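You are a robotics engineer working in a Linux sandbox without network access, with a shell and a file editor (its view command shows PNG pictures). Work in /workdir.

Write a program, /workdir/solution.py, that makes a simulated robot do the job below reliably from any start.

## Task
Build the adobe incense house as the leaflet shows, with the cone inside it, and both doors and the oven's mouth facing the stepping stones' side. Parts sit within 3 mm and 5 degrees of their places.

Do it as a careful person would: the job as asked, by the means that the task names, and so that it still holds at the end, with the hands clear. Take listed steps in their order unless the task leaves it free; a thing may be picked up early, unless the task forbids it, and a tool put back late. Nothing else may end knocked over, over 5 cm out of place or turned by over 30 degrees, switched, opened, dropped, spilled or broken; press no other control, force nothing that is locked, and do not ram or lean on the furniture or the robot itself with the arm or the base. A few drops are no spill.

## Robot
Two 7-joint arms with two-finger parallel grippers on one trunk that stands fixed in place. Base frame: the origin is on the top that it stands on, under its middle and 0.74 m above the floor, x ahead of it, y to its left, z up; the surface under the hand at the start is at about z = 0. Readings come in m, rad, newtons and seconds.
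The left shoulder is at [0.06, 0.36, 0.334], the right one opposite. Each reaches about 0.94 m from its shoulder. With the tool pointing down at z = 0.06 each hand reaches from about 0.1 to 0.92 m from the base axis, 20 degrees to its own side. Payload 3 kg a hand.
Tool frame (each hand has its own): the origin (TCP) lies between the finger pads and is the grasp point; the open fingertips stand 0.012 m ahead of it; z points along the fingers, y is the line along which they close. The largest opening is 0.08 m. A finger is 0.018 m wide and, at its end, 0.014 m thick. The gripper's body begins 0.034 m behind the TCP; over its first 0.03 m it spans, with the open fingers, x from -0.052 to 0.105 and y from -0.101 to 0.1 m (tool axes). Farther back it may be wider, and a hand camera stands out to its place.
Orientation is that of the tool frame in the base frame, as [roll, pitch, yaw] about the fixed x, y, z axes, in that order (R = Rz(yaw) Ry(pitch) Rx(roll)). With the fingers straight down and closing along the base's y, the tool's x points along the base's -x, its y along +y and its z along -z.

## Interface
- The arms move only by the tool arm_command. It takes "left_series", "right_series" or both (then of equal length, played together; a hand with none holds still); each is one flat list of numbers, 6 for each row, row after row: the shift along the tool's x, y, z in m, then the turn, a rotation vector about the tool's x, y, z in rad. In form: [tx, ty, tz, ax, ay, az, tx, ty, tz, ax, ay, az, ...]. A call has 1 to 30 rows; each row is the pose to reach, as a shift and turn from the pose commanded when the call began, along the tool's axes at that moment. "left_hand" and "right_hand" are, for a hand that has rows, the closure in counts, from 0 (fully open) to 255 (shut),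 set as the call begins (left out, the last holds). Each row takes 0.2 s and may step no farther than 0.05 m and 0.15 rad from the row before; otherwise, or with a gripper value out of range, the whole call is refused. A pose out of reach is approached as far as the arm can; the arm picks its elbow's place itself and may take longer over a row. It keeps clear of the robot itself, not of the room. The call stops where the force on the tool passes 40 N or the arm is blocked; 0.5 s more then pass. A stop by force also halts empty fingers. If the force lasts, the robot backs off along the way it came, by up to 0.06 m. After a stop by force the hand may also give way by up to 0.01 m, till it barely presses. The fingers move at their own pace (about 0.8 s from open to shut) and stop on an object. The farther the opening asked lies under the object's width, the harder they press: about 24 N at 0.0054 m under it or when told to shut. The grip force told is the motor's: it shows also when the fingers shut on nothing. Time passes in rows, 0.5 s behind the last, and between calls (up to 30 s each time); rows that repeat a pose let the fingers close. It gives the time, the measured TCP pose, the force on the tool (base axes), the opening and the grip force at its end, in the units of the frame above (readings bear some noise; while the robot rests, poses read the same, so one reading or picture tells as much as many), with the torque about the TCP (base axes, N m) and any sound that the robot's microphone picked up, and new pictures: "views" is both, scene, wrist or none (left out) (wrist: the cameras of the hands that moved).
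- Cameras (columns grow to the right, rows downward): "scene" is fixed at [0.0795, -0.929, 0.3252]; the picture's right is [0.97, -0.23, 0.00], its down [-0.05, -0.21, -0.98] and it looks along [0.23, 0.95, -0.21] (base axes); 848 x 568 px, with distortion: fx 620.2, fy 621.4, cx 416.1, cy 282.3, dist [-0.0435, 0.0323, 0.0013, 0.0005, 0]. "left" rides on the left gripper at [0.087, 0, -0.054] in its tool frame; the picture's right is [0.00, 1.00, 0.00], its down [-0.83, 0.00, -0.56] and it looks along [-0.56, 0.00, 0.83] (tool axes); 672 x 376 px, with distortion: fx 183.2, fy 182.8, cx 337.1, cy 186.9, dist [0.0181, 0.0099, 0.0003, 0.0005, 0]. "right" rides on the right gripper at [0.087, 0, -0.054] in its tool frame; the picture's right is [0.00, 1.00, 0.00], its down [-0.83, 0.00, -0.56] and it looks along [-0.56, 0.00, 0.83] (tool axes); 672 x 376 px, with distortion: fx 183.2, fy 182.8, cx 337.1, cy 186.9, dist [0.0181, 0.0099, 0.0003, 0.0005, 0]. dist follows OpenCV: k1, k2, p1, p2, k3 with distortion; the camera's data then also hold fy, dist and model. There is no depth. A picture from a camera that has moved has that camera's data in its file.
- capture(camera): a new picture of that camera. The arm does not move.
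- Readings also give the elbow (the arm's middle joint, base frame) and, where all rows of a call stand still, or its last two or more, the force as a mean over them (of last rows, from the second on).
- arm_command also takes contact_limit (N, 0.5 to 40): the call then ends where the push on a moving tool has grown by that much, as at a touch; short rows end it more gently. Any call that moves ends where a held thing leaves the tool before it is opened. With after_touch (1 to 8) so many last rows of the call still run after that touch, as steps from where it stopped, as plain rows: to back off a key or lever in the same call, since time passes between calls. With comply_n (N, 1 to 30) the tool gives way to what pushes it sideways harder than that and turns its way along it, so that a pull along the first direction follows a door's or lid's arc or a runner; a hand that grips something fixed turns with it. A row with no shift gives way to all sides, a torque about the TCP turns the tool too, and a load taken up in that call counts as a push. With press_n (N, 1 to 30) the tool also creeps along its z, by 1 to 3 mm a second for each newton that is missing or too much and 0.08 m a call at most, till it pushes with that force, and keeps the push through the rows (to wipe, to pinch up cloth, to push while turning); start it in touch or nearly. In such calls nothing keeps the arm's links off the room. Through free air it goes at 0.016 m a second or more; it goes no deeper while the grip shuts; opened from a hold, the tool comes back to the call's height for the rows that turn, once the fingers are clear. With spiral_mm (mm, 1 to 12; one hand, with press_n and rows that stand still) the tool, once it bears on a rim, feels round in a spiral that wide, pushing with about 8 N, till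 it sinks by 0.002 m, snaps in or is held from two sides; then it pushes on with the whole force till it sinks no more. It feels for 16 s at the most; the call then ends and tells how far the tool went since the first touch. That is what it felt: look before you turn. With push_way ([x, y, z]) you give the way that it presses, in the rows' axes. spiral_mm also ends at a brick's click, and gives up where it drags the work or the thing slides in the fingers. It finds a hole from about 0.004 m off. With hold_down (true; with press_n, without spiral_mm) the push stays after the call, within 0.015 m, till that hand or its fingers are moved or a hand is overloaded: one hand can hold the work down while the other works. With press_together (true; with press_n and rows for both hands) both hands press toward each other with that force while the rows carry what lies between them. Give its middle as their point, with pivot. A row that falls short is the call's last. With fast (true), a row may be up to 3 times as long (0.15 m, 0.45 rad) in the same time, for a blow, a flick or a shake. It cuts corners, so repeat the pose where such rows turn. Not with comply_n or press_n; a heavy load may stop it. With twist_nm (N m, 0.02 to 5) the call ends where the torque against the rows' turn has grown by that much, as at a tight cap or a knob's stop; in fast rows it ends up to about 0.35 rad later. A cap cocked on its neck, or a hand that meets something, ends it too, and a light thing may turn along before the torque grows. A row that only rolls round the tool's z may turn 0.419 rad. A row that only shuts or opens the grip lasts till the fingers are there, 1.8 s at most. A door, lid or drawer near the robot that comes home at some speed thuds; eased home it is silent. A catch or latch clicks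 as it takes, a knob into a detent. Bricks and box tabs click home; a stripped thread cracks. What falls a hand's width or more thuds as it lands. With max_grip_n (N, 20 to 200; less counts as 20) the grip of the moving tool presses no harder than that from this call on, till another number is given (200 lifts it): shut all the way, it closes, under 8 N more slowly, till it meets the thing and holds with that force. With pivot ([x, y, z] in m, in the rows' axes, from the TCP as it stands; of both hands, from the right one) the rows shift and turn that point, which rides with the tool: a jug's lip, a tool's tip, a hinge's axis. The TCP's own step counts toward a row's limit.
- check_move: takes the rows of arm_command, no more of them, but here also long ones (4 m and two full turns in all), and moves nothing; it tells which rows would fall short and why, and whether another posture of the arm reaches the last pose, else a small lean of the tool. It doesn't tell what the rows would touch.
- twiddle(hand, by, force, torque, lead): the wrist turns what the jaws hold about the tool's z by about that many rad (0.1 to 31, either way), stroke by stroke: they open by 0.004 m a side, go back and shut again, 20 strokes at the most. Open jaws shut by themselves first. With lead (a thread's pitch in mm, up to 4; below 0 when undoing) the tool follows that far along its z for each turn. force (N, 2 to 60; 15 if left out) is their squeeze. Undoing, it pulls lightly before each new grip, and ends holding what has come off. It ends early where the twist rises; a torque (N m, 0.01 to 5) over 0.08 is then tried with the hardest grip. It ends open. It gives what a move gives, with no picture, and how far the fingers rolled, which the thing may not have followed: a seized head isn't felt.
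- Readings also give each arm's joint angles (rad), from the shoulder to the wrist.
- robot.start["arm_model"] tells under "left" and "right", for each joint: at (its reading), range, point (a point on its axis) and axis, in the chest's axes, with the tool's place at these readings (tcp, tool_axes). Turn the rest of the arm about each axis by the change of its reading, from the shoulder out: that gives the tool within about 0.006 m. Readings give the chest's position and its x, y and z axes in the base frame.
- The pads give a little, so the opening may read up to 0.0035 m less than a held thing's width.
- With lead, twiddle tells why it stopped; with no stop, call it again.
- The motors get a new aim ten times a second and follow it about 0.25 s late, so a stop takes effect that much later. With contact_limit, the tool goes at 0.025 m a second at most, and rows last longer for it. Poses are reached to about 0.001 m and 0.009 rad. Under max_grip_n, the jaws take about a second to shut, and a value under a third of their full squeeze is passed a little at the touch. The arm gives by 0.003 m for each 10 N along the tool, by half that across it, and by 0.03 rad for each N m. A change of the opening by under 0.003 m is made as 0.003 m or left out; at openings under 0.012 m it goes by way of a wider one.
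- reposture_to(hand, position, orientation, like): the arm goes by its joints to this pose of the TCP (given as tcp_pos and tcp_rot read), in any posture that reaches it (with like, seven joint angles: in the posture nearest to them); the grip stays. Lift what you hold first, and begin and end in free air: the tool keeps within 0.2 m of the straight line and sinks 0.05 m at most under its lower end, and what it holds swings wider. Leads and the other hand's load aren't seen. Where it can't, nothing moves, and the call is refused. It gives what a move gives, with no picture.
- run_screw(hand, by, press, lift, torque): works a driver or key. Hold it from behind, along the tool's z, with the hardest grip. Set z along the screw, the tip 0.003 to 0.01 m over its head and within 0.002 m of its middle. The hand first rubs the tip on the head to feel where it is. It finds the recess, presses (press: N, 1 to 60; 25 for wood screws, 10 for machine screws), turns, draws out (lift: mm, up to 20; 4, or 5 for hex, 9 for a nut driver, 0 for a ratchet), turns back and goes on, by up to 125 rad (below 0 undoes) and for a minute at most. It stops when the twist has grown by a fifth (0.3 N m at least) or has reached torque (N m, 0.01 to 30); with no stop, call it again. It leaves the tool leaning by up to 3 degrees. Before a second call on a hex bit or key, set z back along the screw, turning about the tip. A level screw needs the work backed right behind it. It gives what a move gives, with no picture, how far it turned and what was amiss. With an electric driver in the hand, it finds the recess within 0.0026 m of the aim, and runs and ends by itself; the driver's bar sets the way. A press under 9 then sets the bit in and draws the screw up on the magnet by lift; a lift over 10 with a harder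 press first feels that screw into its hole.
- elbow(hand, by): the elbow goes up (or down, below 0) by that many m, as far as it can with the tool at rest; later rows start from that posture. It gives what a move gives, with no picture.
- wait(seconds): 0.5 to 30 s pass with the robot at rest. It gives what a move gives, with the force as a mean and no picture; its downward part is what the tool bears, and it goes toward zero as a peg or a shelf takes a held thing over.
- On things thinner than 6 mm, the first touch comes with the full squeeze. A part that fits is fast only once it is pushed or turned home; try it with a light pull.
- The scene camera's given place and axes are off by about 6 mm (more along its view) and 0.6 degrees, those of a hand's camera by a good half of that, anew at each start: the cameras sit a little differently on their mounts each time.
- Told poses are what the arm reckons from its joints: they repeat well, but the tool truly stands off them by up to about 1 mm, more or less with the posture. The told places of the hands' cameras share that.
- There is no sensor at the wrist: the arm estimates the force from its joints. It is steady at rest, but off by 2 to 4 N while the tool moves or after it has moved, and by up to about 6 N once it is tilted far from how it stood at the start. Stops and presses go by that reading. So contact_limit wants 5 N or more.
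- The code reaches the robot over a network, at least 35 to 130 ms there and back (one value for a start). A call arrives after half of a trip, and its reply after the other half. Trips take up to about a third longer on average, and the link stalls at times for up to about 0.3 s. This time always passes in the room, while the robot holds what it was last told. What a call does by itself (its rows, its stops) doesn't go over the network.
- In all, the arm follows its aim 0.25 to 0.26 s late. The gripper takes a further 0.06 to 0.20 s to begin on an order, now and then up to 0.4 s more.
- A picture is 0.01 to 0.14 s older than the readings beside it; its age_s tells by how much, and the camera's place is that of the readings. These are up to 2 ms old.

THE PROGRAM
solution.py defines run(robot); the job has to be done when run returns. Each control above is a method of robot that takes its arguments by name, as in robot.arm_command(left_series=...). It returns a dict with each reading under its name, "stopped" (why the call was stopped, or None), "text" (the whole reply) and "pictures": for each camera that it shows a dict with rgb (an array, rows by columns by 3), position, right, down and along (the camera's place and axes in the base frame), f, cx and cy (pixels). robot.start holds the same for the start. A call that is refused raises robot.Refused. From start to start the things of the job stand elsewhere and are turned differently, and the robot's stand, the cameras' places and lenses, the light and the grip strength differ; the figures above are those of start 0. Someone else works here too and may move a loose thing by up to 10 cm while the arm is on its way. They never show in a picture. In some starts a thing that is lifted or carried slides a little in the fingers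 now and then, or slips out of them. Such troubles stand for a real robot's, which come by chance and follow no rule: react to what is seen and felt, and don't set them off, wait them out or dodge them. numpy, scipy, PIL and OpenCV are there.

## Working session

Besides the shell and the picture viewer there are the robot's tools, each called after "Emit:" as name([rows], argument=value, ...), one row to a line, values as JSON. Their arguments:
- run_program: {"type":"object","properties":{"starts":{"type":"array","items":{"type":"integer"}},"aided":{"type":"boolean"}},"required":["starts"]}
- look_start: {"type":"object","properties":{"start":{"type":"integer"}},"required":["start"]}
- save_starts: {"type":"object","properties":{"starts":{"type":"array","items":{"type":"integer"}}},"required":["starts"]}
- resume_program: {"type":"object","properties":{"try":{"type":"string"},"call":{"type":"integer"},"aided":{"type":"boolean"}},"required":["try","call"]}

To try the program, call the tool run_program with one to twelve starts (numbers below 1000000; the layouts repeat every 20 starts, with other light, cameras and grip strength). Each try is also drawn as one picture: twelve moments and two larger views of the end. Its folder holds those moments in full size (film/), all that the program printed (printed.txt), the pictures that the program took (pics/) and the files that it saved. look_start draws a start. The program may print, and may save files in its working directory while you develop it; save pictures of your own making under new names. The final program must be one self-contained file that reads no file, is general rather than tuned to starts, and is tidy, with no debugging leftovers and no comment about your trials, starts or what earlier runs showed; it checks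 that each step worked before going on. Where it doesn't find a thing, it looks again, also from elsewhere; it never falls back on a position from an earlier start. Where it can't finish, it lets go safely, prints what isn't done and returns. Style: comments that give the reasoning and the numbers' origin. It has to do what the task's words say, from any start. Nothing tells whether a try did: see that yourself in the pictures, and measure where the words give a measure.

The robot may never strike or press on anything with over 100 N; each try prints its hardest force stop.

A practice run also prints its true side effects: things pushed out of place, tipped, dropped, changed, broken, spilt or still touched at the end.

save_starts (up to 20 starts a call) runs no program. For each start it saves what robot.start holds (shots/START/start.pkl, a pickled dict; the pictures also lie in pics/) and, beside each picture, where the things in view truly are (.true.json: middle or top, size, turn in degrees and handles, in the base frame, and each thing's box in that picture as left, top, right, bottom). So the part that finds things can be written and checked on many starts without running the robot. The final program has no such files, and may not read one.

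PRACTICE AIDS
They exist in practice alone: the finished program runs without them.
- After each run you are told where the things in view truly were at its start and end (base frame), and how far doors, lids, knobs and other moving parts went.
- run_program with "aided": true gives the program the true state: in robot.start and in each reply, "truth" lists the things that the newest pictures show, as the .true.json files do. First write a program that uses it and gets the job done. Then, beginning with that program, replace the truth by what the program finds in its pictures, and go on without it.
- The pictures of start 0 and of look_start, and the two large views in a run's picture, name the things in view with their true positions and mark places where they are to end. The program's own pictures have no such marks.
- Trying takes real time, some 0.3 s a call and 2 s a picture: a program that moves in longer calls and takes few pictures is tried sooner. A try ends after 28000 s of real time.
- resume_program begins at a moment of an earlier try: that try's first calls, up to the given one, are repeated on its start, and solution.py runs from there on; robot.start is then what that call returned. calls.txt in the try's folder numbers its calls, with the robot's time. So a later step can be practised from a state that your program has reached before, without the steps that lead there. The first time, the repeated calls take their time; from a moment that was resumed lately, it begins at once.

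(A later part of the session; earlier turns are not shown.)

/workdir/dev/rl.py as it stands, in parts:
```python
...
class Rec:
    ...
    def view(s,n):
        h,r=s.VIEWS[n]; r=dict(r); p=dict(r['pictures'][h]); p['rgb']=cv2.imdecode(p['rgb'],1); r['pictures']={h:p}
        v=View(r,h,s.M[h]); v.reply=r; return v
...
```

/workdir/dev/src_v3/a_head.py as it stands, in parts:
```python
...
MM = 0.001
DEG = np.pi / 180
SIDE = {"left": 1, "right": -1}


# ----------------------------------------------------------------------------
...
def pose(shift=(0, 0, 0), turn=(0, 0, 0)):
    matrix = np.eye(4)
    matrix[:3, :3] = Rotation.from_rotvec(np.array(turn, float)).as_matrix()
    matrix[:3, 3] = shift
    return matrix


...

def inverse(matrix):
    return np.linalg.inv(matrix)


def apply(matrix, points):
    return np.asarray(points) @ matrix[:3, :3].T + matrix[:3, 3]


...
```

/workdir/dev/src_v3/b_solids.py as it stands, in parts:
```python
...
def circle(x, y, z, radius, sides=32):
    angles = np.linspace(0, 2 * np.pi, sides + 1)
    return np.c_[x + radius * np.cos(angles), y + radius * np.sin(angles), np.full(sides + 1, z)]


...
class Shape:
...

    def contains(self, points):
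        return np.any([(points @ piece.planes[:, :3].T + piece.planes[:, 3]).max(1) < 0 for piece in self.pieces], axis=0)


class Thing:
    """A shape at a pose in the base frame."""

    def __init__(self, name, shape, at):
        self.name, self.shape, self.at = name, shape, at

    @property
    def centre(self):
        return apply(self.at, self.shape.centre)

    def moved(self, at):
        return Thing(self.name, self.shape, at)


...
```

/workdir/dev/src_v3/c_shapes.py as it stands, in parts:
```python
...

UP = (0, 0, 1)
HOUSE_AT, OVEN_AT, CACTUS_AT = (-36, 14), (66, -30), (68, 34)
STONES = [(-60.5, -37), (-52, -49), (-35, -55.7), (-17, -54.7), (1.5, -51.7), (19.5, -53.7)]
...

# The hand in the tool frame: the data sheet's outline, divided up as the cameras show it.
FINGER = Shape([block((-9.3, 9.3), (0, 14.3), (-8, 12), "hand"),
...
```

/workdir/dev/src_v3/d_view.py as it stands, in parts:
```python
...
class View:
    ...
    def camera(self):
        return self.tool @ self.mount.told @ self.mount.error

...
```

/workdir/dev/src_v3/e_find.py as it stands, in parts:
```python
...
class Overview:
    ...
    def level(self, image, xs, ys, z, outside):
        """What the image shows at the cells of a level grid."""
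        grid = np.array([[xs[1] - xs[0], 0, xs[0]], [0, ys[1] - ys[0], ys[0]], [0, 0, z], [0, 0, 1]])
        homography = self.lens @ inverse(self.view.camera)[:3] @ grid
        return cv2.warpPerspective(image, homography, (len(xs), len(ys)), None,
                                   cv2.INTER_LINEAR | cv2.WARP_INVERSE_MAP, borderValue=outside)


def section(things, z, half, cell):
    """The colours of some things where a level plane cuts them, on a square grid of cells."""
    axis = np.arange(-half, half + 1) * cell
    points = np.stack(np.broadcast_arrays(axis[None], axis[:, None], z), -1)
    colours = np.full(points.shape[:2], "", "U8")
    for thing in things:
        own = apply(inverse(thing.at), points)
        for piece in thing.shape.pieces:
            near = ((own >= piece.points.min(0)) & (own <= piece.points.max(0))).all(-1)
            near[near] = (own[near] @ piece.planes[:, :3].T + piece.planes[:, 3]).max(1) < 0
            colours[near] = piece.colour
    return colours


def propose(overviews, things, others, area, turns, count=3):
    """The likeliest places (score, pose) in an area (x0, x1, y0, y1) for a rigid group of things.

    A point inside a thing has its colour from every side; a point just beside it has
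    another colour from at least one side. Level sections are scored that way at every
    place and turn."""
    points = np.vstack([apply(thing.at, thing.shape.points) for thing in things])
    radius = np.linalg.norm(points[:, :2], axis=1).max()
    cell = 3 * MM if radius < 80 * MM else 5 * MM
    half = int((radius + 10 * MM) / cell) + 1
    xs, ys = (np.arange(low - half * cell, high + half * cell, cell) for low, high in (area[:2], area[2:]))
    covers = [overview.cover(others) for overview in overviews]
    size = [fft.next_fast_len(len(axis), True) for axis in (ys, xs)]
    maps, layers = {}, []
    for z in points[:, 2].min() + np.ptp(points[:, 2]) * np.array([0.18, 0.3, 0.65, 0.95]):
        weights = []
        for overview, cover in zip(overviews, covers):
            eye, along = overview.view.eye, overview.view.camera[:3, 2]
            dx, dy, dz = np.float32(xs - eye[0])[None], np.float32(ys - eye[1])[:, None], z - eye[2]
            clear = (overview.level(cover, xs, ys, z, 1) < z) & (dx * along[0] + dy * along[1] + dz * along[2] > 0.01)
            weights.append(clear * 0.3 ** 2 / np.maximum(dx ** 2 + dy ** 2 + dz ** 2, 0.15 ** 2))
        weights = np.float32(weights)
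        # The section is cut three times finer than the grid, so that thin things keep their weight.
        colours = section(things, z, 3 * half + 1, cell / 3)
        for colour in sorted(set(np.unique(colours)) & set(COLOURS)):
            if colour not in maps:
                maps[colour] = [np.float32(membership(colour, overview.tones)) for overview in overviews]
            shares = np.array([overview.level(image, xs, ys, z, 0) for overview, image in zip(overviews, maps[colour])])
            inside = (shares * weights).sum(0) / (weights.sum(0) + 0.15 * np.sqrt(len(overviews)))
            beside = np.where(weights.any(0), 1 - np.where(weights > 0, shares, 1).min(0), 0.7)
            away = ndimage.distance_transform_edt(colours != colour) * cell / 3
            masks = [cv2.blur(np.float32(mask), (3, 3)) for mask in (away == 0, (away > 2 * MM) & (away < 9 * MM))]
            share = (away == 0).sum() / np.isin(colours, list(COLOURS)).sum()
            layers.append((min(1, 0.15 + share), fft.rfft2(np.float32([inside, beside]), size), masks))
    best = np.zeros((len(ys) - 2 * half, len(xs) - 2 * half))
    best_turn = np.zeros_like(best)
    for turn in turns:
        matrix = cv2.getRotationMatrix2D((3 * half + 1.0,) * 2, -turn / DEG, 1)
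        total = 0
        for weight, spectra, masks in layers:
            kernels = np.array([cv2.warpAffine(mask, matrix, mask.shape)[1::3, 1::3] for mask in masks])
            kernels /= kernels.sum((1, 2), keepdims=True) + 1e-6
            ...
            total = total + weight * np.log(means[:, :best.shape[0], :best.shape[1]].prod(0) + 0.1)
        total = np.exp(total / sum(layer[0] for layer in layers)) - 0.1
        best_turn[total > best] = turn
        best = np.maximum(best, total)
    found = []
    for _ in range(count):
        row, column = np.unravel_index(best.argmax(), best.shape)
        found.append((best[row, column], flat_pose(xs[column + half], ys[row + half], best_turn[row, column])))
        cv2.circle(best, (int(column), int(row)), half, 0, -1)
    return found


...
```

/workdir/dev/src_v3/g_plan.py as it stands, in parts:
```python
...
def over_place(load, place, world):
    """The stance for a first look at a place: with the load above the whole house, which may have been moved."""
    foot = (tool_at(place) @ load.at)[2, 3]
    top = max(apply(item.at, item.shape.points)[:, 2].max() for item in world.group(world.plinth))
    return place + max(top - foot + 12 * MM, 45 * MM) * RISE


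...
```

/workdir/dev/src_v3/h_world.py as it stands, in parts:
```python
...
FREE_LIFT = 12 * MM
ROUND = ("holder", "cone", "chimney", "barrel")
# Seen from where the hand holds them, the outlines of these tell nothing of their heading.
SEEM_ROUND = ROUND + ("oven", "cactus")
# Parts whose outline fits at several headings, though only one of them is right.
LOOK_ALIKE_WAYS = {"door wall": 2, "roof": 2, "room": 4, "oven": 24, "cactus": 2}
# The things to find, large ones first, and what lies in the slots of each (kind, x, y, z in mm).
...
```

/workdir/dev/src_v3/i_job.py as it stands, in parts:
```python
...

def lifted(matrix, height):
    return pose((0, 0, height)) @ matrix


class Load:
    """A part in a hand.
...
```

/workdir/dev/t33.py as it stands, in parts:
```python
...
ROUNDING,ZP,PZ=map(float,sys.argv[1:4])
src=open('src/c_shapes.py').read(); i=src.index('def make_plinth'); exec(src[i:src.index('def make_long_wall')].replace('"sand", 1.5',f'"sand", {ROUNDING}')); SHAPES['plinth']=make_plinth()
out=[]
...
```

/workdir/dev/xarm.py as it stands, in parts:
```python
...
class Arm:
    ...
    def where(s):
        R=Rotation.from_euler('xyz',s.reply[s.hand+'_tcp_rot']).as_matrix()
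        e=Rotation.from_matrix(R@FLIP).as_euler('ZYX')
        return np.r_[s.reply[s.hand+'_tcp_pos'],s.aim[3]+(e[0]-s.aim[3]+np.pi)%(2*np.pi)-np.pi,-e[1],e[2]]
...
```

```bash
cd /workdir; python3 - <<'E'
import re
def sub(f,a,b,n=1):
    s=open(f).read(); assert s.count(a)>=1,(f,a); assert n==0 or s.count(a)==n,(f,a,s.count(a)); open(f,'w').write(s.replace(a,b))

# ---------- head
sub('src/a_head.py','SIDE = {"left": 1, "right": -1}\n','SIDE = {"left": 1, "right": -1}\nX, Y, Z = np.eye(3)\n')
sub('src/a_head.py','def inverse(matrix):','''def lifted(matrix, height):
    return pose((0, 0, height)) @ matrix


def inverse(matrix):''')
sub('src/i_job.py','''def lifted(matrix, height):
    return pose((0, 0, height)) @ matrix


''','')
sub('src/c_shapes.py','UP = (0, 0, 1)\n','')
s=open('src/c_shapes.py').read(); open('src/c_shapes.py','w').write(re.sub(r'\bUP\b','Z',s))
sub('src/b_solids.py','''    def contains(self, points):
        return np.any([(points @ piece.planes[:, :3].T + piece.planes[:, 3]).max(1) < 0 for piece in self.pieces], axis=0)
''','''    def distance(self, points):
        """About how far outside the points lie; negative inside."""
        return np.min([(points @ piece.planes[:, :3].T + piece.planes[:, 3]).max(1) for piece in self.pieces], axis=0)
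''')
sub('src/b_solids.py','''    def moved(self, at):''','''    @property
    def points(self):
        return apply(self.at, self.shape.points)

    def moved(self, at):''')
for f in ('src/e_find.py','src/g_plan.py'):
    s=open(f).read(); s=s.replace('apply(thing.at, thing.shape.points)','thing.points').replace('apply(item.at, item.shape.points)','item.points'); open(f,'w').write(s)

# ---------- how parts lie
sub('src/c_shapes.py','''# The hand in the tool frame:''','''ROUND = ("holder", "cone", "chimney", "barrel")
# Seen from where the hand holds them, the outlines of these tell nothing of their heading.
SEEM_ROUND = ROUND + ("oven", "cactus")

# The hand in the tool frame:''')
sub('src/h_world.py','''ROUND = ("holder", "cone", "chimney", "barrel")
# Seen from where the hand holds them, the outlines of these tell nothing of their heading.
SEEM_ROUND = ROUND + ("oven", "cactus")
''','')

# ---------- finding
sub('src/e_find.py','''def section(things, z, half, cell):''','''def level_weights(overviews, covers, xs, ys, z):
    """How much each view counts at the cells of a level grid: the nearer the more, and nothing where it is blocked."""
    weights = []
    for overview, cover in zip(overviews, covers):
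        eye, along = overview.view.eye, overview.view.camera[:3, 2]
        dx, dy, dz = np.float32(xs - eye[0])[None], np.float32(ys - eye[1])[:, None], z - eye[2]
        clear = (overview.level(cover, xs, ys, z, 1) < z) & (dx * along[0] + dy * along[1] + dz * along[2] > 0.01)
        weights.append(clear * 0.3 ** 2 / np.maximum(dx ** 2 + dy ** 2 + dz ** 2, 0.15 ** 2))
    return np.float32(weights)


def level_scores(overviews, weights, maps, xs, ys, z):
    """How well each cell suits the inside of a thing whose colour the maps show, and the air beside it.

    A point inside a thing has its colour from every side; a point just beside it has
    another colour from at least one side."""
    shares = np.array([overview.level(image, xs, ys, z, 0) for overview, image in zip(overviews, maps)])
    inside = (shares * weights).sum(0) / (weights.sum(0) + 0.15 * np.sqrt(len(overviews)))
    return np.float32([inside, np.where(weights.any(0), 1 - np.where(weights > 0, shares, 1).min(0), 0.7)])


def section(things, z, half, cell):''')
sub('src/e_find.py','''    A point inside a thing has its colour from every side; a point just beside it has
    another colour from at least one side. Level sections are scored that way at every
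    place and turn."""
    points = np.vstack''','''    Four level sections through the group are scored at every place and turn."""
    points = np.vstack''')
sub('src/e_find.py','''        weights = []
        for overview, cover in zip(overviews, covers):
            eye, along = overview.view.eye, overview.view.camera[:3, 2]
            dx, dy, dz = np.float32(xs - eye[0])[None], np.float32(ys - eye[1])[:, None], z - eye[2]
            clear = (overview.level(cover, xs, ys, z, 1) < z) & (dx * along[0] + dy * along[1] + dz * along[2] > 0.01)
            weights.append(clear * 0.3 ** 2 / np.maximum(dx ** 2 + dy ** 2 + dz ** 2, 0.15 ** 2))
        weights = np.float32(weights)
''','''        weights = level_weights(overviews, covers, xs, ys, z)
''')
sub('src/e_find.py','''            shares = np.array([overview.level(image, xs, ys, z, 0) for overview, image in zip(overviews, maps[colour])])
            inside = (shares * weights).sum(0) / (weights.sum(0) + 0.15 * np.sqrt(len(overviews)))
            beside = np.where(weights.any(0), 1 - np.where(weights > 0, shares, 1).min(0), 0.7)
''','''            scores = level_scores(overviews, weights, maps[colour], xs, ys, z)
''')
sub('src/e_find.py','fft.rfft2(np.float32([inside, beside]), size)','fft.rfft2(scores, size)')
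sub('src/e_find.py','cv2.circle(best, (int(column), int(row)), half, 0, -1)','cv2.circle(best, (int(column), int(row)), min(half, int(50 * MM / cell)), 0, -1)')
E
export OMP_NUM_THREADS=1; python3 dev/t40.py 020_start53 020_start50 015_start8
```

```text
020_start53 ['0.88 [624.0 -76.0] -0.0', '0.62 [ 635.0 -610.0] -0.0'] {(0.634, -0.725), (0.622, -0.075)}
020_start50 ['0.74 [ 642.0   21.0] -0.5', '0.90 [ 636.0 -624.0] 0.2'] {(0.634, -0.625), (0.64, 0.01)}
015_start8 ['0.78 [619.0 -57.0] 5.7', '0.91 [ 636.0 -624.0] 0.1'] {(0.617, -0.048), (0.634, -0.625)}
```

```bash
cd /workdir && ls && wc -l src/* && cat build.py && cat src/a_head.py src/b_solids.py src/c_shapes.py
```

```text
build.py
dev
pics
runs
shots
solution.py
src
start0
tr.py
    57 src/a_head.py
   135 src/b_solids.py
   130 src/c_shapes.py
   285 src/d_view.py
   196 src/e_find.py
   183 src/f_arm.py
   246 src/g_plan.py
   255 src/h_world.py
   468 src/i_job.py
  1955 total
import glob,sys
src=''.join(open(f).read() for f in sorted(glob.glob('/workdir/src/*.py')))
if 'final' in sys.argv:
    src=''.join(l for l in src.splitlines(True) if not l.rstrip().endswith('# DEV'))
else:
    src+=open('/workdir/dev/hook.py').read()
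    for f in sys.argv[1:]: src+=open(f).read()
compile(src,'solution.py','exec'); open('/workdir/solution.py','w').write(src); print(len(src.splitlines()),'lines')
import itertools

import cv2
import numpy as np
from scipy import fft, ndimage
from scipy.spatial import ConvexHull
from scipy.spatial.transform import Rotation

MM = 0.001
DEG = np.pi / 180
SIDE = {"left": 1, "right": -1}
X, Y, Z = np.eye(3)


# ----------------------------------------------------------------------------
# Poses (4 x 4 matrices, metres)
# ----------------------------------------------------------------------------

def pose(shift=(0, 0, 0), turn=(0, 0, 0)):
    matrix = np.eye(4)
    matrix[:3, :3] = Rotation.from_rotvec(np.array(turn, float)).as_matrix()
    matrix[:3, 3] = shift
    return matrix


def flat_pose(x, y, yaw=0.0, z=0.0):
    return pose((x, y, z), (0, 0, yaw))


def lifted(matrix, height):
    return pose((0, 0, height)) @ matrix


def inverse(matrix):
    return np.linalg.inv(matrix)


def apply(matrix, points):
    return np.asarray(points) @ matrix[:3, :3].T + matrix[:3, 3]


def yaw_of(matrix):
    return np.arctan2(matrix[1, 0] - matrix[0, 1], matrix[0, 0] + matrix[1, 1])


def tilt_of(matrix):
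    return np.arccos(np.clip(matrix[2, 2], -1, 1))


def wrap(angle, period=2 * np.pi):
    return (angle + period / 2) % period - period / 2


def unit(vectors):
    return vectors / (np.linalg.norm(vectors, axis=-1, keepdims=True) + 1e-12)


# ----------------------------------------------------------------------------
# Solids. Every shape is a union of convex pieces, which makes outlines, sight
# lines and clearances simple plane tests.
# ----------------------------------------------------------------------------

class Piece:
    """The convex hull of some points (given in mm), in one colour."""

    def __init__(self, points, colour):
        self.points = np.asarray(points, float) * MM
        self.colour = colour
        hull = ConvexHull(self.points)
        self.faces = hull.equations
        self.planes = np.unique(hull.equations.round(6), axis=0)
        face, corner = np.nonzero(hull.neighbors > np.arange(len(hull.neighbors))[:, None])
        self.edge_faces = np.c_[face, hull.neighbors[face, corner]]
        self.edge_ends = np.c_[hull.simplices[face, (corner + 1) % 3],
                               hull.simplices[face, (corner + 2) % 3]]
        self.centre = self.points.mean(0)
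        self.radius = np.linalg.norm(self.points - self.centre, axis=1).max()

    def hit(self, eye, rays):
        """Distance along each unit ray to the piece, inf for a miss."""
        depth = np.full(len(rays), np.inf)
        to_centre = self.centre - eye
        near = to_centre @ to_centre - (rays @ to_centre) ** 2 < self.radius ** 2
        if near.any():
            slope = rays[near] @ self.planes[:, :3].T
            slope[slope == 0] = 1e-12
            reach = -(self.planes[:, :3] @ eye + self.planes[:, 3]) / slope
            enter = np.where(slope < 0, reach, 0).max(1)
            leave = np.where(slope > 0, reach, np.inf).min(1)
            depth[near] = np.where(enter < leave, enter, np.inf)
        return depth

    def outline(self, eye):
        """Edges between faces that look toward the eye and faces that look away."""
        lit = self.faces[:, :3] @ eye + self.faces[:, 3] > 0
        ends = self.edge_ends[lit[self.edge_faces[:, 0]] != lit[self.edge_faces[:, 1]]]
        start, end = self.points[ends[:, 0]], self.points[ends[:, 1]]
        outward = unit(np.cross(end - start, start - eye))
        return start, end, outward * np.sign((outward * (start - self.centre)).sum(1))[:, None]


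class Mark:
    """The rim of a hole or a patch: a line (mm) on a surface of the given colour.

    Seen from outside, the hole or patch lies to the left of the line."""

    def __init__(self, line, facing, colour):
        line = np.asarray(line, float) * MM
        self.start, self.end, self.colour = line[:-1], line[1:], colour
        self.facing = np.broadcast_to(facing, line.shape)[:-1]

    def outline(self, eye):
        # Under 12 degrees a rim is too foreshortened to be measured.
        seen = (unit(eye - self.start) * self.facing).sum(1) > 0.2
        start, end = self.start[seen], self.end[seen]
        return start, end, unit(np.cross(self.facing[seen], end - start))


def block(xs, ys, zs, colour, rounding=0.0):
    low, high = np.array([xs, ys, zs], float).T
    ball = unit(np.array([d for d in itertools.product((0, 1), repeat=3) if any(d)], float))
    points = []
    for signs in itertools.product((-1, 1), repeat=3):
        corner = (low + high) / 2 + np.array(signs) * ((high - low) / 2 - rounding)
        points.append(corner + ball * signs * rounding)
    return Piece(np.vstack(points), colour)


def circle(x, y, z, radius, sides=32):
    angles = np.linspace(0, 2 * np.pi, sides + 1)
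    return np.c_[x + radius * np.cos(angles), y + radius * np.sin(angles), np.full(sides + 1, z)]


def rectangle(x, y, z, length, width):
    corners = [(-1, -1), (1, -1), (1, 1), (-1, 1), (-1, -1)]
    return np.array([(x + a * length / 2, y + b * width / 2, z) for a, b in corners])


def turned(profile, colour, x=0.0, y=0.0, sides=32):
    """A body of revolution from (radius, height) pairs."""
    return Piece(np.vstack([circle(x, y, z, r, sides) for r, z in profile]), colour)


class Shape:
    def __init__(self, pieces, marks=()):
        self.pieces, self.marks = list(pieces), list(marks)
        self.points = np.vstack([piece.points for piece in self.pieces])
        self.low, self.high = self.points.min(0), self.points.max(0)
        self.centre = (self.low + self.high) / 2
        self.radius = np.linalg.norm(self.points - self.centre, axis=1).max()

    def distance(self, points):
        """About how far outside the points lie; negative inside."""
        return np.min([(points @ piece.planes[:, :3].T + piece.planes[:, 3]).max(1) for piece in self.pieces], axis=0)


class Thing:
    """A shape at a pose in the base frame."""

    def __init__(self, name, shape, at):
        self.name, self.shape, self.at = name, shape, at

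    @property
    def centre(self):
        return apply(self.at, self.shape.centre)

    @property
    def points(self):
        return apply(self.at, self.shape.points)

    def moved(self, at):
        return Thing(self.name, self.shape, at)


def cast(things, eye, rays):
    """For each ray the distance to the first thing, that thing's index and its colour there."""
    depth = np.full(len(rays), np.inf)
    index = np.full(len(rays), -1)
    colour = np.full(len(rays), "", object)
    for number, thing in enumerate(things):
        to_centre = thing.centre - eye
        near = np.nonzero(to_centre @ to_centre - (rays @ to_centre) ** 2 < thing.shape.radius ** 2)[0]
        if not len(near):
            continue
        own_eye, own_rays = apply(inverse(thing.at), eye), rays[near] @ thing.at[:3, :3]
        for piece in thing.shape.pieces:
            reach = piece.hit(own_eye, own_rays)
            first = reach < depth[near]
            depth[near[first]], index[near[first]], colour[near[first]] = reach[first], number, piece.colour
    return depth, index, colour


# ----------------------------------------------------------------------------
# The kit. Sizes (mm) are measured on the parts. Each part's frame has its origin under
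# its middle and its axes as they lie in the finished house: x along the plinth toward
# the oven's end, -y toward the stepping stones.
# ----------------------------------------------------------------------------

HOUSE_AT, OVEN_AT, CACTUS_AT = (-36, 14), (66, -30), (68, 34)
STONES = [(-60.5, -37), (-52, -49), (-35, -55.7), (-17, -54.7), (1.5, -51.7), (19.5, -53.7)]
BLOCK_AT, SPIGOT_AT = (-18, 0), (27, 4)


def rod(start, end, radius, colour):
    ball = np.vstack([circle(0, 0, radius * np.sin(a), radius * np.cos(a), 12) for a in np.linspace(-1.3, 1.3, 6)])
    return Piece(np.vstack([ball + start, ball + end]), colour)


def teal_panel(xs, zs, y):
    """A painted door or window, standing 1 mm out of a front face."""
    rim = [(xs[a], y - 1, zs[b]) for a, b in ((0, 0), (1, 0), (1, 1), (0, 1), (0, 0))]
    return block(xs, (y - 1, y + 1), zs, "teal"), Mark(rim, (0, -1, 0), "adobe")


def make_plinth():
    x, y = HOUSE_AT
    rims = [rectangle(x, y - 33, 14, 71.6, 11.6), rectangle(x, y + 33, 14, 51.6, 11.6),
            rectangle(x - 51, y, 14, 11.6, 31.6), rectangle(x + 51, y, 14, 11.6, 31.6),
            circle(x, y, 14, 16.8), circle(*OVEN_AT, 14, 21.8), circle(*CACTUS_AT, 14, 13.8)]
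    stones = [turned([(6, 13), (6, 14.3)], "tile", *at, sides=12) for at in STONES]
    return Shape([block((-105, 105), (-68, 68), (0, 14), "sand", 2)] + stones,
                 [Mark(rim, Z, "sand") for rim in rims])


def make_long_wall(half_tab, panels=()):
    """A wall on a 6 mm tab, with three notches for the beams."""
    pieces = [block((-56, 56), (-5, 5), (6, 47), "adobe", 1.8), block((-half_tab, half_tab), (-5, 5), (0, 12), "adobe", 0.5)]
    pieces += [block(xs, (-5, 5), (36, 66.7), "adobe", 1.8) for xs in ((-56, -31.8), (-20.5, -5.7), (5.7, 20.5), (31.8, 56))]
    return Shape(pieces + [piece for piece, _ in panels], [rim for _, rim in panels])


def make_room():
    panels = [teal_panel((-13.3, -2.5), (1.5, 20.5), -18), teal_panel((5, 13.7), (11.5, 19.7), -18)]
    return Shape([block((-21, 21), (-18, 18), (0, 32.5), "adobe", 1.7)] + [piece for piece, _ in panels],
                 [rim for _, rim in panels])


def make_oven():
    def radius(z):
        return 20.9 * np.sqrt(1 - (np.maximum(z - 17, 0) / 23.1) ** 2)

    heights = np.r_[0, 17 + 23.1 * np.sin(np.linspace(0, 1.5, 9))]
    arch = np.linspace(0, np.pi, 13)
    x, z = np.r_[7.3, 7.3 * np.cos(arch), -7.3], np.r_[10, 17.5 + 7.3 * np.sin(arch), 10]
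    rim = np.c_[x, -np.sqrt(radius(z) ** 2 - x ** 2), z]
    # From above the lit sill shows through the foot of the mouth; only the top is always black.
    dark = Piece([(a, -radius(c) * depth, c) for a, c in ((-6, 18), (6, 18), (-3.5, 23.5), (3.5, 23.5))
                  for depth in (0.85, 1.005)], "soot")
    return Shape([turned(list(zip(radius(heights), heights)), "cream"), dark], [Mark(rim, unit(rim * (1, 1, 0)), "cream")])


def make_cactus():
    pieces = [turned([(12.2, 0), (12.9, 1), (12.9, 20.4)], "tile"), rod((0, 0, 15), (0, 0, 62.3), 6.5, "green")]
    for x, elbow, top in ((12.8, 43.3, 55.4), (-12.8, 36.3, 48.2)):
        pieces += [rod((0, 0, elbow), (x, 0, elbow), 3.7, "green"), rod((x, 0, elbow), (x, 0, top), 3.7, "green")]
    return Shape(pieces)


SHAPES = {
    "plinth": make_plinth(),
    "holder": Shape([turned([(15.1, 0), (16.1, 1), (16.1, 14.8), (15.1, 15.8)], "blue")],
                    [Mark(circle(0, 0, 15.8, 8.4), Z, "blue")]),
    "cone": Shape([turned([(7.3, 0), (7.3, 17.3), (1.3, 32)], "char")]),
    "door wall": make_long_wall(35, [teal_panel((-33, -10.5), (8.5, 42), -5), teal_panel((14.5, 34), (20.5, 39.7), -5)]),
    "plain wall": make_long_wall(25),
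    "short wall": Shape([block((-27, 27), (-5, 5), (6, 66.7), "adobe", 1.8), block((-15, 15), (-5, 5), (0, 12), "adobe", 0.5)]),
    "beam": Shape([block((-52, 52), (-5, 5), (0, 10), "timber", (1.2, 2.6, 2.6))]),
    "roof": Shape([block((-45, 45), (-27, 27), (0, 6.6), "tile", 1.8), block((-27, -9), (-9, 9), (3, 20.6), "tile", 1.2),
                   turned([(6, 3), (6, 14.7), (5, 15.7)], "tile", *SPIGOT_AT)],
                  [Mark(circle(*SPIGOT_AT, 15.7, 3), Z, "tile")]),
    "room": make_room(),
    "chimney": Shape([turned([(9.8, 0), (10.5, 1), (11.1, 12.2), (9.7, 19.8)], "cream"),
                      turned([(9.7, 19.8), (10.2, 23), (10.7, 26)], "cream")], [Mark(circle(0, 0, 26, 6.8), Z, "cream")]),
    "oven": make_oven(),
    "cactus": make_cactus(),
    # What the walls and the beams dry on.
    "rack": Shape([block((-69.7, 69.7), (-64, 64), (0, 15.3), "sand", 0.8)]),
    "board": Shape([block((-42, 42), (-55, 55), (0, 6), "sand", 0.5)]
                   + [block((x - 5, x + 5), (-55, 55), (0, 14), "sand", 0.5) for x in (-30, 30)]),
    # The tall things near the kit: leaflets on their stands, and a neighbouring kit's steel tube.
    "leaflet": Shape([Piece([(x, y, z) for y in (-210, 210) for x, z in ((0, 0), (135, 265), (193, 0))], "cream")]),
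    "barrel": Shape([turned([(25.5, 0), (25.5, 16), (18, 21)], "steel", sides=16),
                     turned([(18, 0), (18, 100)], "steel", sides=16),
                     turned([(14, 90), (14, 100.05)], "bore", sides=16)],
                    [Mark(circle(0, 0, 100, 14.5), Z, "steel")]),
}

ROUND = ("holder", "cone", "chimney", "barrel")
# Seen from where the hand holds them, the outlines of these tell nothing of their heading.
SEEM_ROUND = ROUND + ("oven", "cactus")

# The hand in the tool frame: the data sheet's outline, divided up as the cameras show it.
FINGER = Shape([block((-9.3, 9.3), (0, 14.3), (-8, 12), "hand"),
                Piece([(x, y, z) for x in (-10.5, 10.5) for y, z in ((6, -8), (15, -8), (27, -34), (14, -34))], "hand"),
                block((-10.5, 10.5), (0, 27), (-36, -27), "hand")])
PALM = Shape([block((-31, 31), (-101, 101), (-105, -34), "hand", 6)])
FITTINGS = Shape([block((-52, -25), (-22, 22), (-90, -42), "hand"), block((72, 110), (-16, 16), (-88, -48), "hand"),
                  block((25, 80), (-12, 12), (-110, -62), "hand"),
                  turned([(50, -105), (62, -130), (62, -300)], "hand", sides=12)])
# Three corners of a finger's dark pad, as the hand's own camera sees them.
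PAD_CORNERS = np.array([(8.8, 9.3, 8.7), (8.8, 9.4, -5.4), (-8.8, 8.4, -6.25)])

SHOULDER = {hand: np.array([0.06, 0.36 * side]) for hand, side in SIDE.items()}
ARM_FOOT = Shape([turned([(74, 0), (70, 60), (58, 140)], "robot", sides=16), turned([(60, 0), (62, 400)], "robot", sides=16),
                  Piece([(x, y * s, z) for s in (-1, 1) for x, y, z in ((0, 74, 0), (-130, 95, 0), (-130, 50, 90), (0, 55, 110))], "robot")])
MAST = Thing("robot", Shape([Piece(np.vstack([circle(0, 0, 0, 36, 12), circle(-90, 0, 400, 36, 12)]), "robot")]), np.eye(4))
BODY = [MAST] + [Thing("robot", ARM_FOOT, flat_pose(*at)) for at in SHOULDER.values()]
# The controller keeps a hand about 30 mm off the arms' feet and shoulders.
ARM_SPACE = Shape([turned([(92, 0), (92, 160)], "robot", sides=24), turned([(92, 160), (118, 260), (118, 400)], "robot", sides=16)])
KEEP_OUT = [MAST] + [Thing("robot", ARM_SPACE, flat_pose(*at)) for at in SHOULDER.values()]


def hand_things(tool, opening):
    """The palm and the two fingers."""
    return [Thing("hand", PALM, tool), Thing("hand", FINGER, tool @ flat_pose(0, opening / 2)),
            Thing("hand", FINGER, tool @ flat_pose(0, -opening / 2, np.pi))]


def make(kind, at):
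    return Thing(kind, SHAPES[kind], at)
```

```bash
cd /workdir && cat src/d_view.py
```

```text
# ----------------------------------------------------------------------------
# Pictures, and fitting shapes to their edges
# ----------------------------------------------------------------------------

TONE_AXES = np.array([[1, 0, -1], [-0.5, 1, -0.5], [1 / 3, 1 / 3, 1 / 3]], np.float32)
# The range of warmth, greenness and brightness that each material shows, in light and shade.
COLOURS = {
    "table": ((-0.15, 0.06), (-0.05, 0.05), (-0.9, 0.5)),
    "shaded table": ((-0.2, 0.2), (-0.06, 0.06), (-1.2, 0.5)),
    "cream": ((0.055, 0.26), (-0.04, 0.06), (-0.8, 2.0)),
    "sand": ((0.24, 0.57), (0.012, 0.12), (-0.7, 1.2)),
    "adobe": ((0.54, 1.15), (0.005, 0.13), (-1.3, 0.5)),
    "tile": ((0.72, 1.45), (-0.17, -0.022), (-1.5, 0.3)),
    "timber": ((0.32, 1.0), (-0.06, 0.055), (-1.6, -0.2)),
    "char": ((0.1, 0.85), (-0.18, 0.03), (-3.5, -0.62)),
    "soot": ((-0.5, 1.0), (-0.4, 0.3), (-4.0, -1.0)),
    "bore": ((-0.1, 0.2), (-0.08, 0.1), (-3.5, -0.22)),
    "blue": ((-2.2, -0.4), (-0.25, 0.13), (-2.2, 0.4)),
    "teal": ((-2.0, -0.05), (0.14, 0.9), (-1.8, 0.3)),
    "green": ((-0.1, 0.55), (0.18, 1.2), (-1.8, 0.3)),
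}


def membership(colour, tones):
    """How well tones fit a material: 1 well inside its ranges, a half on their borders."""
    share = 1.0
    for axis, (bounds, softness) in enumerate(zip(COLOURS[colour], (0.025, 0.025, 0.15))):
        for bound, sign in zip(bounds, (1, -1)):
            share = share * np.clip(0.5 + sign * (tones[..., axis] - bound) / (softness + 0.15 * abs(bound)), 0, 1)
    return share


def tool_pose(reply, hand):
    return pose(reply[hand + "_tcp_pos"], Rotation.from_euler("xyz", reply[hand + "_tcp_rot"]).as_rotvec())


class Mount:
    """Where a hand camera sits on its tool: as told at the start, and a correction to that.

    Camera poses are reckoned from the tool's reading, so that what is seen and what is
    commanded share one and the same error of the arm."""

    def __init__(self, start, hand):
        picture = start["pictures"][hand]
        axes = np.c_[picture["right"], picture["down"], picture["along"]]
        self.told = inverse(tool_pose(start, hand)) @ pose(picture["position"], Rotation.from_matrix(axes).as_rotvec())
        self.error = np.eye(4)


class View:
    def __init__(self, reply, hand, mount):
        picture = reply["pictures"][hand]
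        self.hand, self.mount = hand, mount
        self.rgb = picture["rgb"]
        self.focal = np.array([picture["f"], picture.get("fy", picture["f"])])
        self.middle = np.array([picture["cx"], picture["cy"]])
        self.distortion = np.array(picture.get("dist", np.zeros(5)), float)
        self.tool = tool_pose(reply, hand)
        self.opening = reply[hand + "_grip_width"]
        self.tones = self.measure_tones()

    def measure_tones(self):
        """Warmth, greenness and brightness of each pixel, as logarithms against the table's grey.

        This takes out the camera's colour cast and exposure. The table is the coolest
        large surface in the room."""
        smooth = cv2.GaussianBlur(self.rgb.astype(np.float32), (0, 0), 0.8)
        pixels = np.mgrid[4:smooth.shape[1]:8, 4:smooth.shape[0]:8].reshape(2, -1).T
        rays = self.rays(pixels)
        spots = self.eye + rays * (self.eye[2] / np.maximum(-rays[:, 2:], 1e-3))
        chosen = (spots[:, 0] > -0.1) & (spots[:, 0] < 0.7) & (np.abs(spots[:, 1]) < 0.6)
        chosen &= cast(BODY + hand_things(self.tool, self.opening), self.eye, rays)[1] < 0
        colours = smooth[pixels[:, 1], pixels[:, 0]][chosen if chosen.sum() > 50 else slice(None)] + 1
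        warmth = np.log(colours[:, 0] / colours[:, 2])
        grey = np.median(colours[warmth > -0.5] if (warmth > -0.5).any() else colours, axis=0)
        centre = np.percentile(np.maximum(warmth, -0.3), 12)
        for _ in range(3):
            near = np.abs(warmth - centre) < 0.035
            if near.any():
                centre, grey = np.median(warmth[near]), np.median(colours[near], axis=0)
        self.grey = grey
        return np.log(smooth / grey + 0.05).astype(np.float32) @ TONE_AXES.T

    @property
    def camera(self):
        return self.tool @ self.mount.told @ self.mount.error

    @property
    def eye(self):
        return self.camera[:3, 3]

    def project(self, points):
        """Pixels of base-frame points; far outside the picture for those behind the camera."""
        local = apply(inverse(self.camera), points)
        flat = np.clip(local[..., :2] / np.maximum(local[..., 2:], 1e-4), -4, 4)
        flat[local[..., 2] < 0.005] = 4
        x, y = flat[..., 0], flat[..., 1]
        k1, k2, p1, p2, k3 = self.distortion
        r2 = np.minimum(x * x + y * y, 5.0)
        radial = 1 + r2 * (k1 + r2 * (k2 + r2 * k3))
        bent = np.stack([x * radial + 2 * p1 * x * y + p2 * (r2 + 2 * x * x),
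                         y * radial + p1 * (r2 + 2 * y * y) + 2 * p2 * x * y], -1)
        return bent * self.focal + self.middle

    def rays(self, pixels):
        flat = (np.asarray(pixels, float).reshape(-1, 1, 2) - self.middle) / self.focal
        flat = cv2.undistortPoints(flat, np.eye(3), self.distortion).reshape(-1, 2)
        return unit(np.c_[flat, np.ones(len(flat))]) @ self.camera[:3, :3].T

    def inside(self, pixels, margin=0):
        size = np.array(self.rgb.shape[1::-1])
        return ((pixels >= margin) & (pixels <= size - 1 - margin)).all(-1)


def sample(image, pixels):
    """Bilinear values of an image at an array of pixels, zero outside it."""
    flat = pixels.reshape(-1, 2).astype(np.float32)
    count = len(flat)
    flat = np.resize(flat, (count // 1024 + 1, 1024, 2))
    values = cv2.remap(image, flat, None, cv2.INTER_LINEAR).reshape(-1, *image.shape[2:])
    return values[:count].reshape(pixels.shape[:-1] + image.shape[2:])


def visible_outline(view, thing, others, spacing=3.0):
    """Points about `spacing` pixels apart on those edges of a thing that the view shows.

    Gives the points, a direction along the edge and one away from the material (all in the
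    thing's frame) and the material's colour."""
    eye = apply(inverse(thing.at), view.eye)
    pixel = 1 / view.focal[0]
    found = []
    for number, item in enumerate(thing.shape.pieces + thing.shape.marks):
        start, end, outward = item.outline(eye)
        if not len(start):
            continue
        middle = (start + end) / 2 - eye
        length = np.linalg.norm(np.cross(end - start, unit(middle)), axis=1) / np.linalg.norm(middle, axis=1)
        total = np.r_[0, np.cumsum(length / pixel)]
        stations = np.arange(spacing / 2, total[-1], spacing)
        edge = np.searchsorted(total, stations) - 1
        share = (stations - total[edge]) / (total[edge + 1] - total[edge])
        found.append((start[edge] + share[:, None] * (end - start)[edge], unit(end - start)[edge], outward[edge],
                      np.full(len(edge), item.colour, object), np.full(len(edge), isinstance(item, Mark)),
                      np.full(len(edge), number)))
    if not found:
        return [np.zeros((0, 3))] * 3 + [np.zeros(0, object), np.zeros(0, bool), np.zeros(0, int)]
    found = [np.concatenate(column) for column in zip(*found)]
    found = [column[view.inside(view.project(apply(thing.at, found[0])), 4)] for column in found]
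    points, _, outward, _, is_mark, _ = found
    distance = np.linalg.norm(points - eye, axis=1)
    scene = [thing] + others + BODY + hand_things(view.tool, view.opening)
    keep = np.ones(len(points), bool)
    for offset in (-2.0, 1.0, 3.0):
        rays = unit(apply(thing.at, points + outward * (offset * pixel * distance)[:, None]) - view.eye)
        depth, index, _ = cast(scene, view.eye, rays)
        if offset < 0:
            keep &= (index == 0) & (~is_mark | (depth > distance - 5 * MM))
        else:
            # Beside an outline there has to be background, not more of the same thing.
            keep &= np.where(index == 0, is_mark | (depth > distance + 15 * MM), depth > distance - 2 * MM)
    return [column[keep] for column in found]


# Brightness, and two colour differences that count 2.5 times as much: shadows change
# brightness alone, the edge of a part nearly always changes colour too.
EDGE_AXES = np.array([[1 / 3, 1 / 3, 1 / 3], [1.25, -1.25, 0], [0.625, 0.625, -1.25]], np.float32)


def measure_edges(view, thing, outline, reach):
    """Look across each outline point, `reach` pixels either way, for the likeliest edge."""
    points, along, outward, colours, is_mark, _ = outline
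    pixels = view.project(apply(thing.at, points))
    tangent = unit(view.project(apply(thing.at, points + along * 1e-4)) - pixels)
    normal = tangent[:, ::-1] * (1, -1)
    normal *= np.sign((normal * (view.project(apply(thing.at, points + outward * 1e-4)) - pixels)).sum(1))[:, None]
    steps = np.arange(-reach - 3, reach + 3.1, 0.5)
    line = pixels[:, None] + normal[:, None] * steps[:, None]
    image = view.rgb.astype(np.float32)
    profile = sum(sample(image, line + tangent[:, None] * side) for side in (-1, 0, 1)) / 3
    change = (profile[:, 4:] - profile[:, :-4]) @ EDGE_AXES.T
    steps, line = steps[2:-2], line[:, 2:-2]
    slope = np.linalg.norm(change, axis=2)
    strength = slope / (ndimage.uniform_filter1d(profile.mean(2), 9, axis=1)[:, 2:-2] + 30)
    score = np.minimum(strength, 0.25) * np.exp(-0.5 * (steps / reach) ** 2)
    score *= view.inside(line, 2) & (strength > 0.04) & (np.abs(steps) <= reach)
    score *= (slope >= np.roll(slope, 1, 1)) & (slope > np.roll(slope, -1, 1))
    score[is_mark] *= change[is_mark, :, 0] + 0.3 * change[is_mark, :, 1] < 0
    for colour in set(colours) & set(COLOURS):
        own = colours == colour
        score[own] *= 0.25 + membership(colour, sample(view.tones, line[own] - 2 * normal[own, None]))
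    score[colours == "pad"] *= change[colours == "pad", :, 0] > 12
    best = np.clip(score.argmax(1), 1, len(steps) - 2)
    rows = np.arange(len(best))
    before, peak, after = (slope[rows, best + k] for k in (-1, 0, 1))
    offset = steps[best] + 0.25 * (after - before) / np.maximum(2 * peak - before - after, 1e-6)
    weight = np.minimum(strength[rows, best] / 0.15, 1) * (score[rows, best] > 0)
    return normal, pixels + normal * np.where(weight > 0, offset, 0)[:, None], weight


class Freedom:
    """Things that may move together, about the axes of a frame, by about the given spreads."""

    def __init__(self, things, frame, shifts, turns):
        self.things, self.frame = list(things), frame.copy()
        self.spread = np.r_[shifts, turns].astype(float) + 1e-7
        self.total = np.zeros(6)

    def move(self, step):
        change = self.frame @ pose(step[:3], step[3:]) @ inverse(self.frame)
        self.frame = change @ self.frame
        for thing in self.things:
            thing.at = change @ thing.at
        self.total += step


def pad_outline(view):
    """Points on the four clean edges of each dark finger pad, in the tool frame."""
    tip, heel, far_heel = PAD_CORNERS * MM + (0, view.opening / 2, 0)
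    inward = np.array([0, -6 * MM, 0])
    edges = [(tip + inward, tip, (0, 0, 1)), (tip, heel, (0, 1, 0)),
             (heel, far_heel, (0, 1, 0)), (far_heel, far_heel + inward, (0, 0, -1))]
    columns = [], [], []
    for (start, end, outward), side in itertools.product(np.array(edges), (1, -1)):
        for share in np.linspace(0.2, 0.8, 8):
            for column, value in zip(columns, (start + share * (end - start), unit(end - start), outward)):
                column.append(value * (1, side, 1))
    count = len(columns[0])
    return [np.array(column) for column in columns] + [np.full(count, "pad", object), np.zeros(count, bool), np.zeros(count, int)]


def fit(views, freedoms, others=(), reaches=(8, 4, 2.5, 2), mount_spread=None):
    """Move the things till their outlines lie on the pictures' edges (robust Gauss-Newton).

    With mount_spread the camera's mount is solved for too, tied to the tool by the finger pads.
    Each freedom is left with `seen` (outline points in view), `support` (the share of them
    that lie on an edge) and `sigma` (how well each of its axes is fixed)."""
    things = [thing for freedom in freedoms for thing in freedom.things]
    calibrating = mount_spread is not None
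    spread = np.concatenate([f.spread for f in freedoms] + [mount_spread] * calibrating)
    total = np.concatenate([f.total for f in freedoms] + [np.zeros(6)] * calibrating)
    for reach in reaches:
        batches = []
        for view in views:
            outlines = [(number, thing, visible_outline(view, thing, [t for t in things + list(others) if t is not thing]))
                        for number, freedom in enumerate(freedoms) for thing in freedom.things]
            if calibrating:
                outlines.append((None, Thing("pads", None, view.tool), pad_outline(view)))
            batches += [(view, number, thing, outline[0], *measure_edges(view, thing, outline, reach))
                        for number, thing, outline in outlines if len(outline[0])]
        for softness in (1.0, 0.5, 0.3, 0.3):
            normal_matrix, pull = np.diag(spread ** -2.0), -total / spread ** 2
            tally = np.zeros((len(freedoms), 2))
            for view, number, thing, points, normal, target, weight in batches:
                world, camera = apply(thing.at, points), view.camera
                miss = ((target - view.project(world)) * normal).sum(1)
                local = apply(inverse(camera), world)
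                scaled = normal * view.focal / local[:, 2:]
                gradient = np.c_[scaled, -(scaled * local[:, :2]).sum(1) / local[:, 2]]
                rows = np.zeros((len(points), len(spread) // 6, 6))
                if number is not None:
                    frame = freedoms[number].frame
                    own = gradient @ camera[:3, :3].T @ frame[:3, :3]
                    rows[:, number] = np.c_[own, np.cross(apply(inverse(frame), world), own)]
                    tally[number] += len(points), ((weight > 0) & (np.abs(miss) < 1.3)).sum()
                if calibrating:
                    rows[:, -1] = -np.c_[gradient, np.cross(local, gradient)]
                rows = rows.reshape(len(points), -1)
                # Neighbouring points err together, so each counts as good to one pixel only.
                trust = weight / (1 + (miss / max(reach * softness, 0.6)) ** 2) ** 2
                # Blur and glare make a whole outline look up to 0.6 pixels fatter or thinner, which
                # must not be taken for a change of distance.
                lever, inertia = rows.T @ trust, trust.sum() + 0.6 ** -2
                normal_matrix += (rows.T * trust) @ rows - np.outer(lever, lever) / inertia
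                pull += rows.T @ (trust * miss) - lever * (trust @ miss) / inertia
            step = np.linalg.solve(normal_matrix, pull)
            total += step
            for freedom, own_step in zip(freedoms, step.reshape(-1, 6)):
                freedom.move(own_step)
            if calibrating:
                views[0].mount.error = views[0].mount.error @ pose(step[-6:-3], step[-3:])
    sigmas = np.sqrt(np.diag(np.linalg.inv(normal_matrix))).reshape(-1, 6)
    for freedom, (seen, matched), sigma in zip(freedoms, tally, sigmas):
        freedom.seen, freedom.support, freedom.sigma = seen, matched / max(seen, 1), sigma
```

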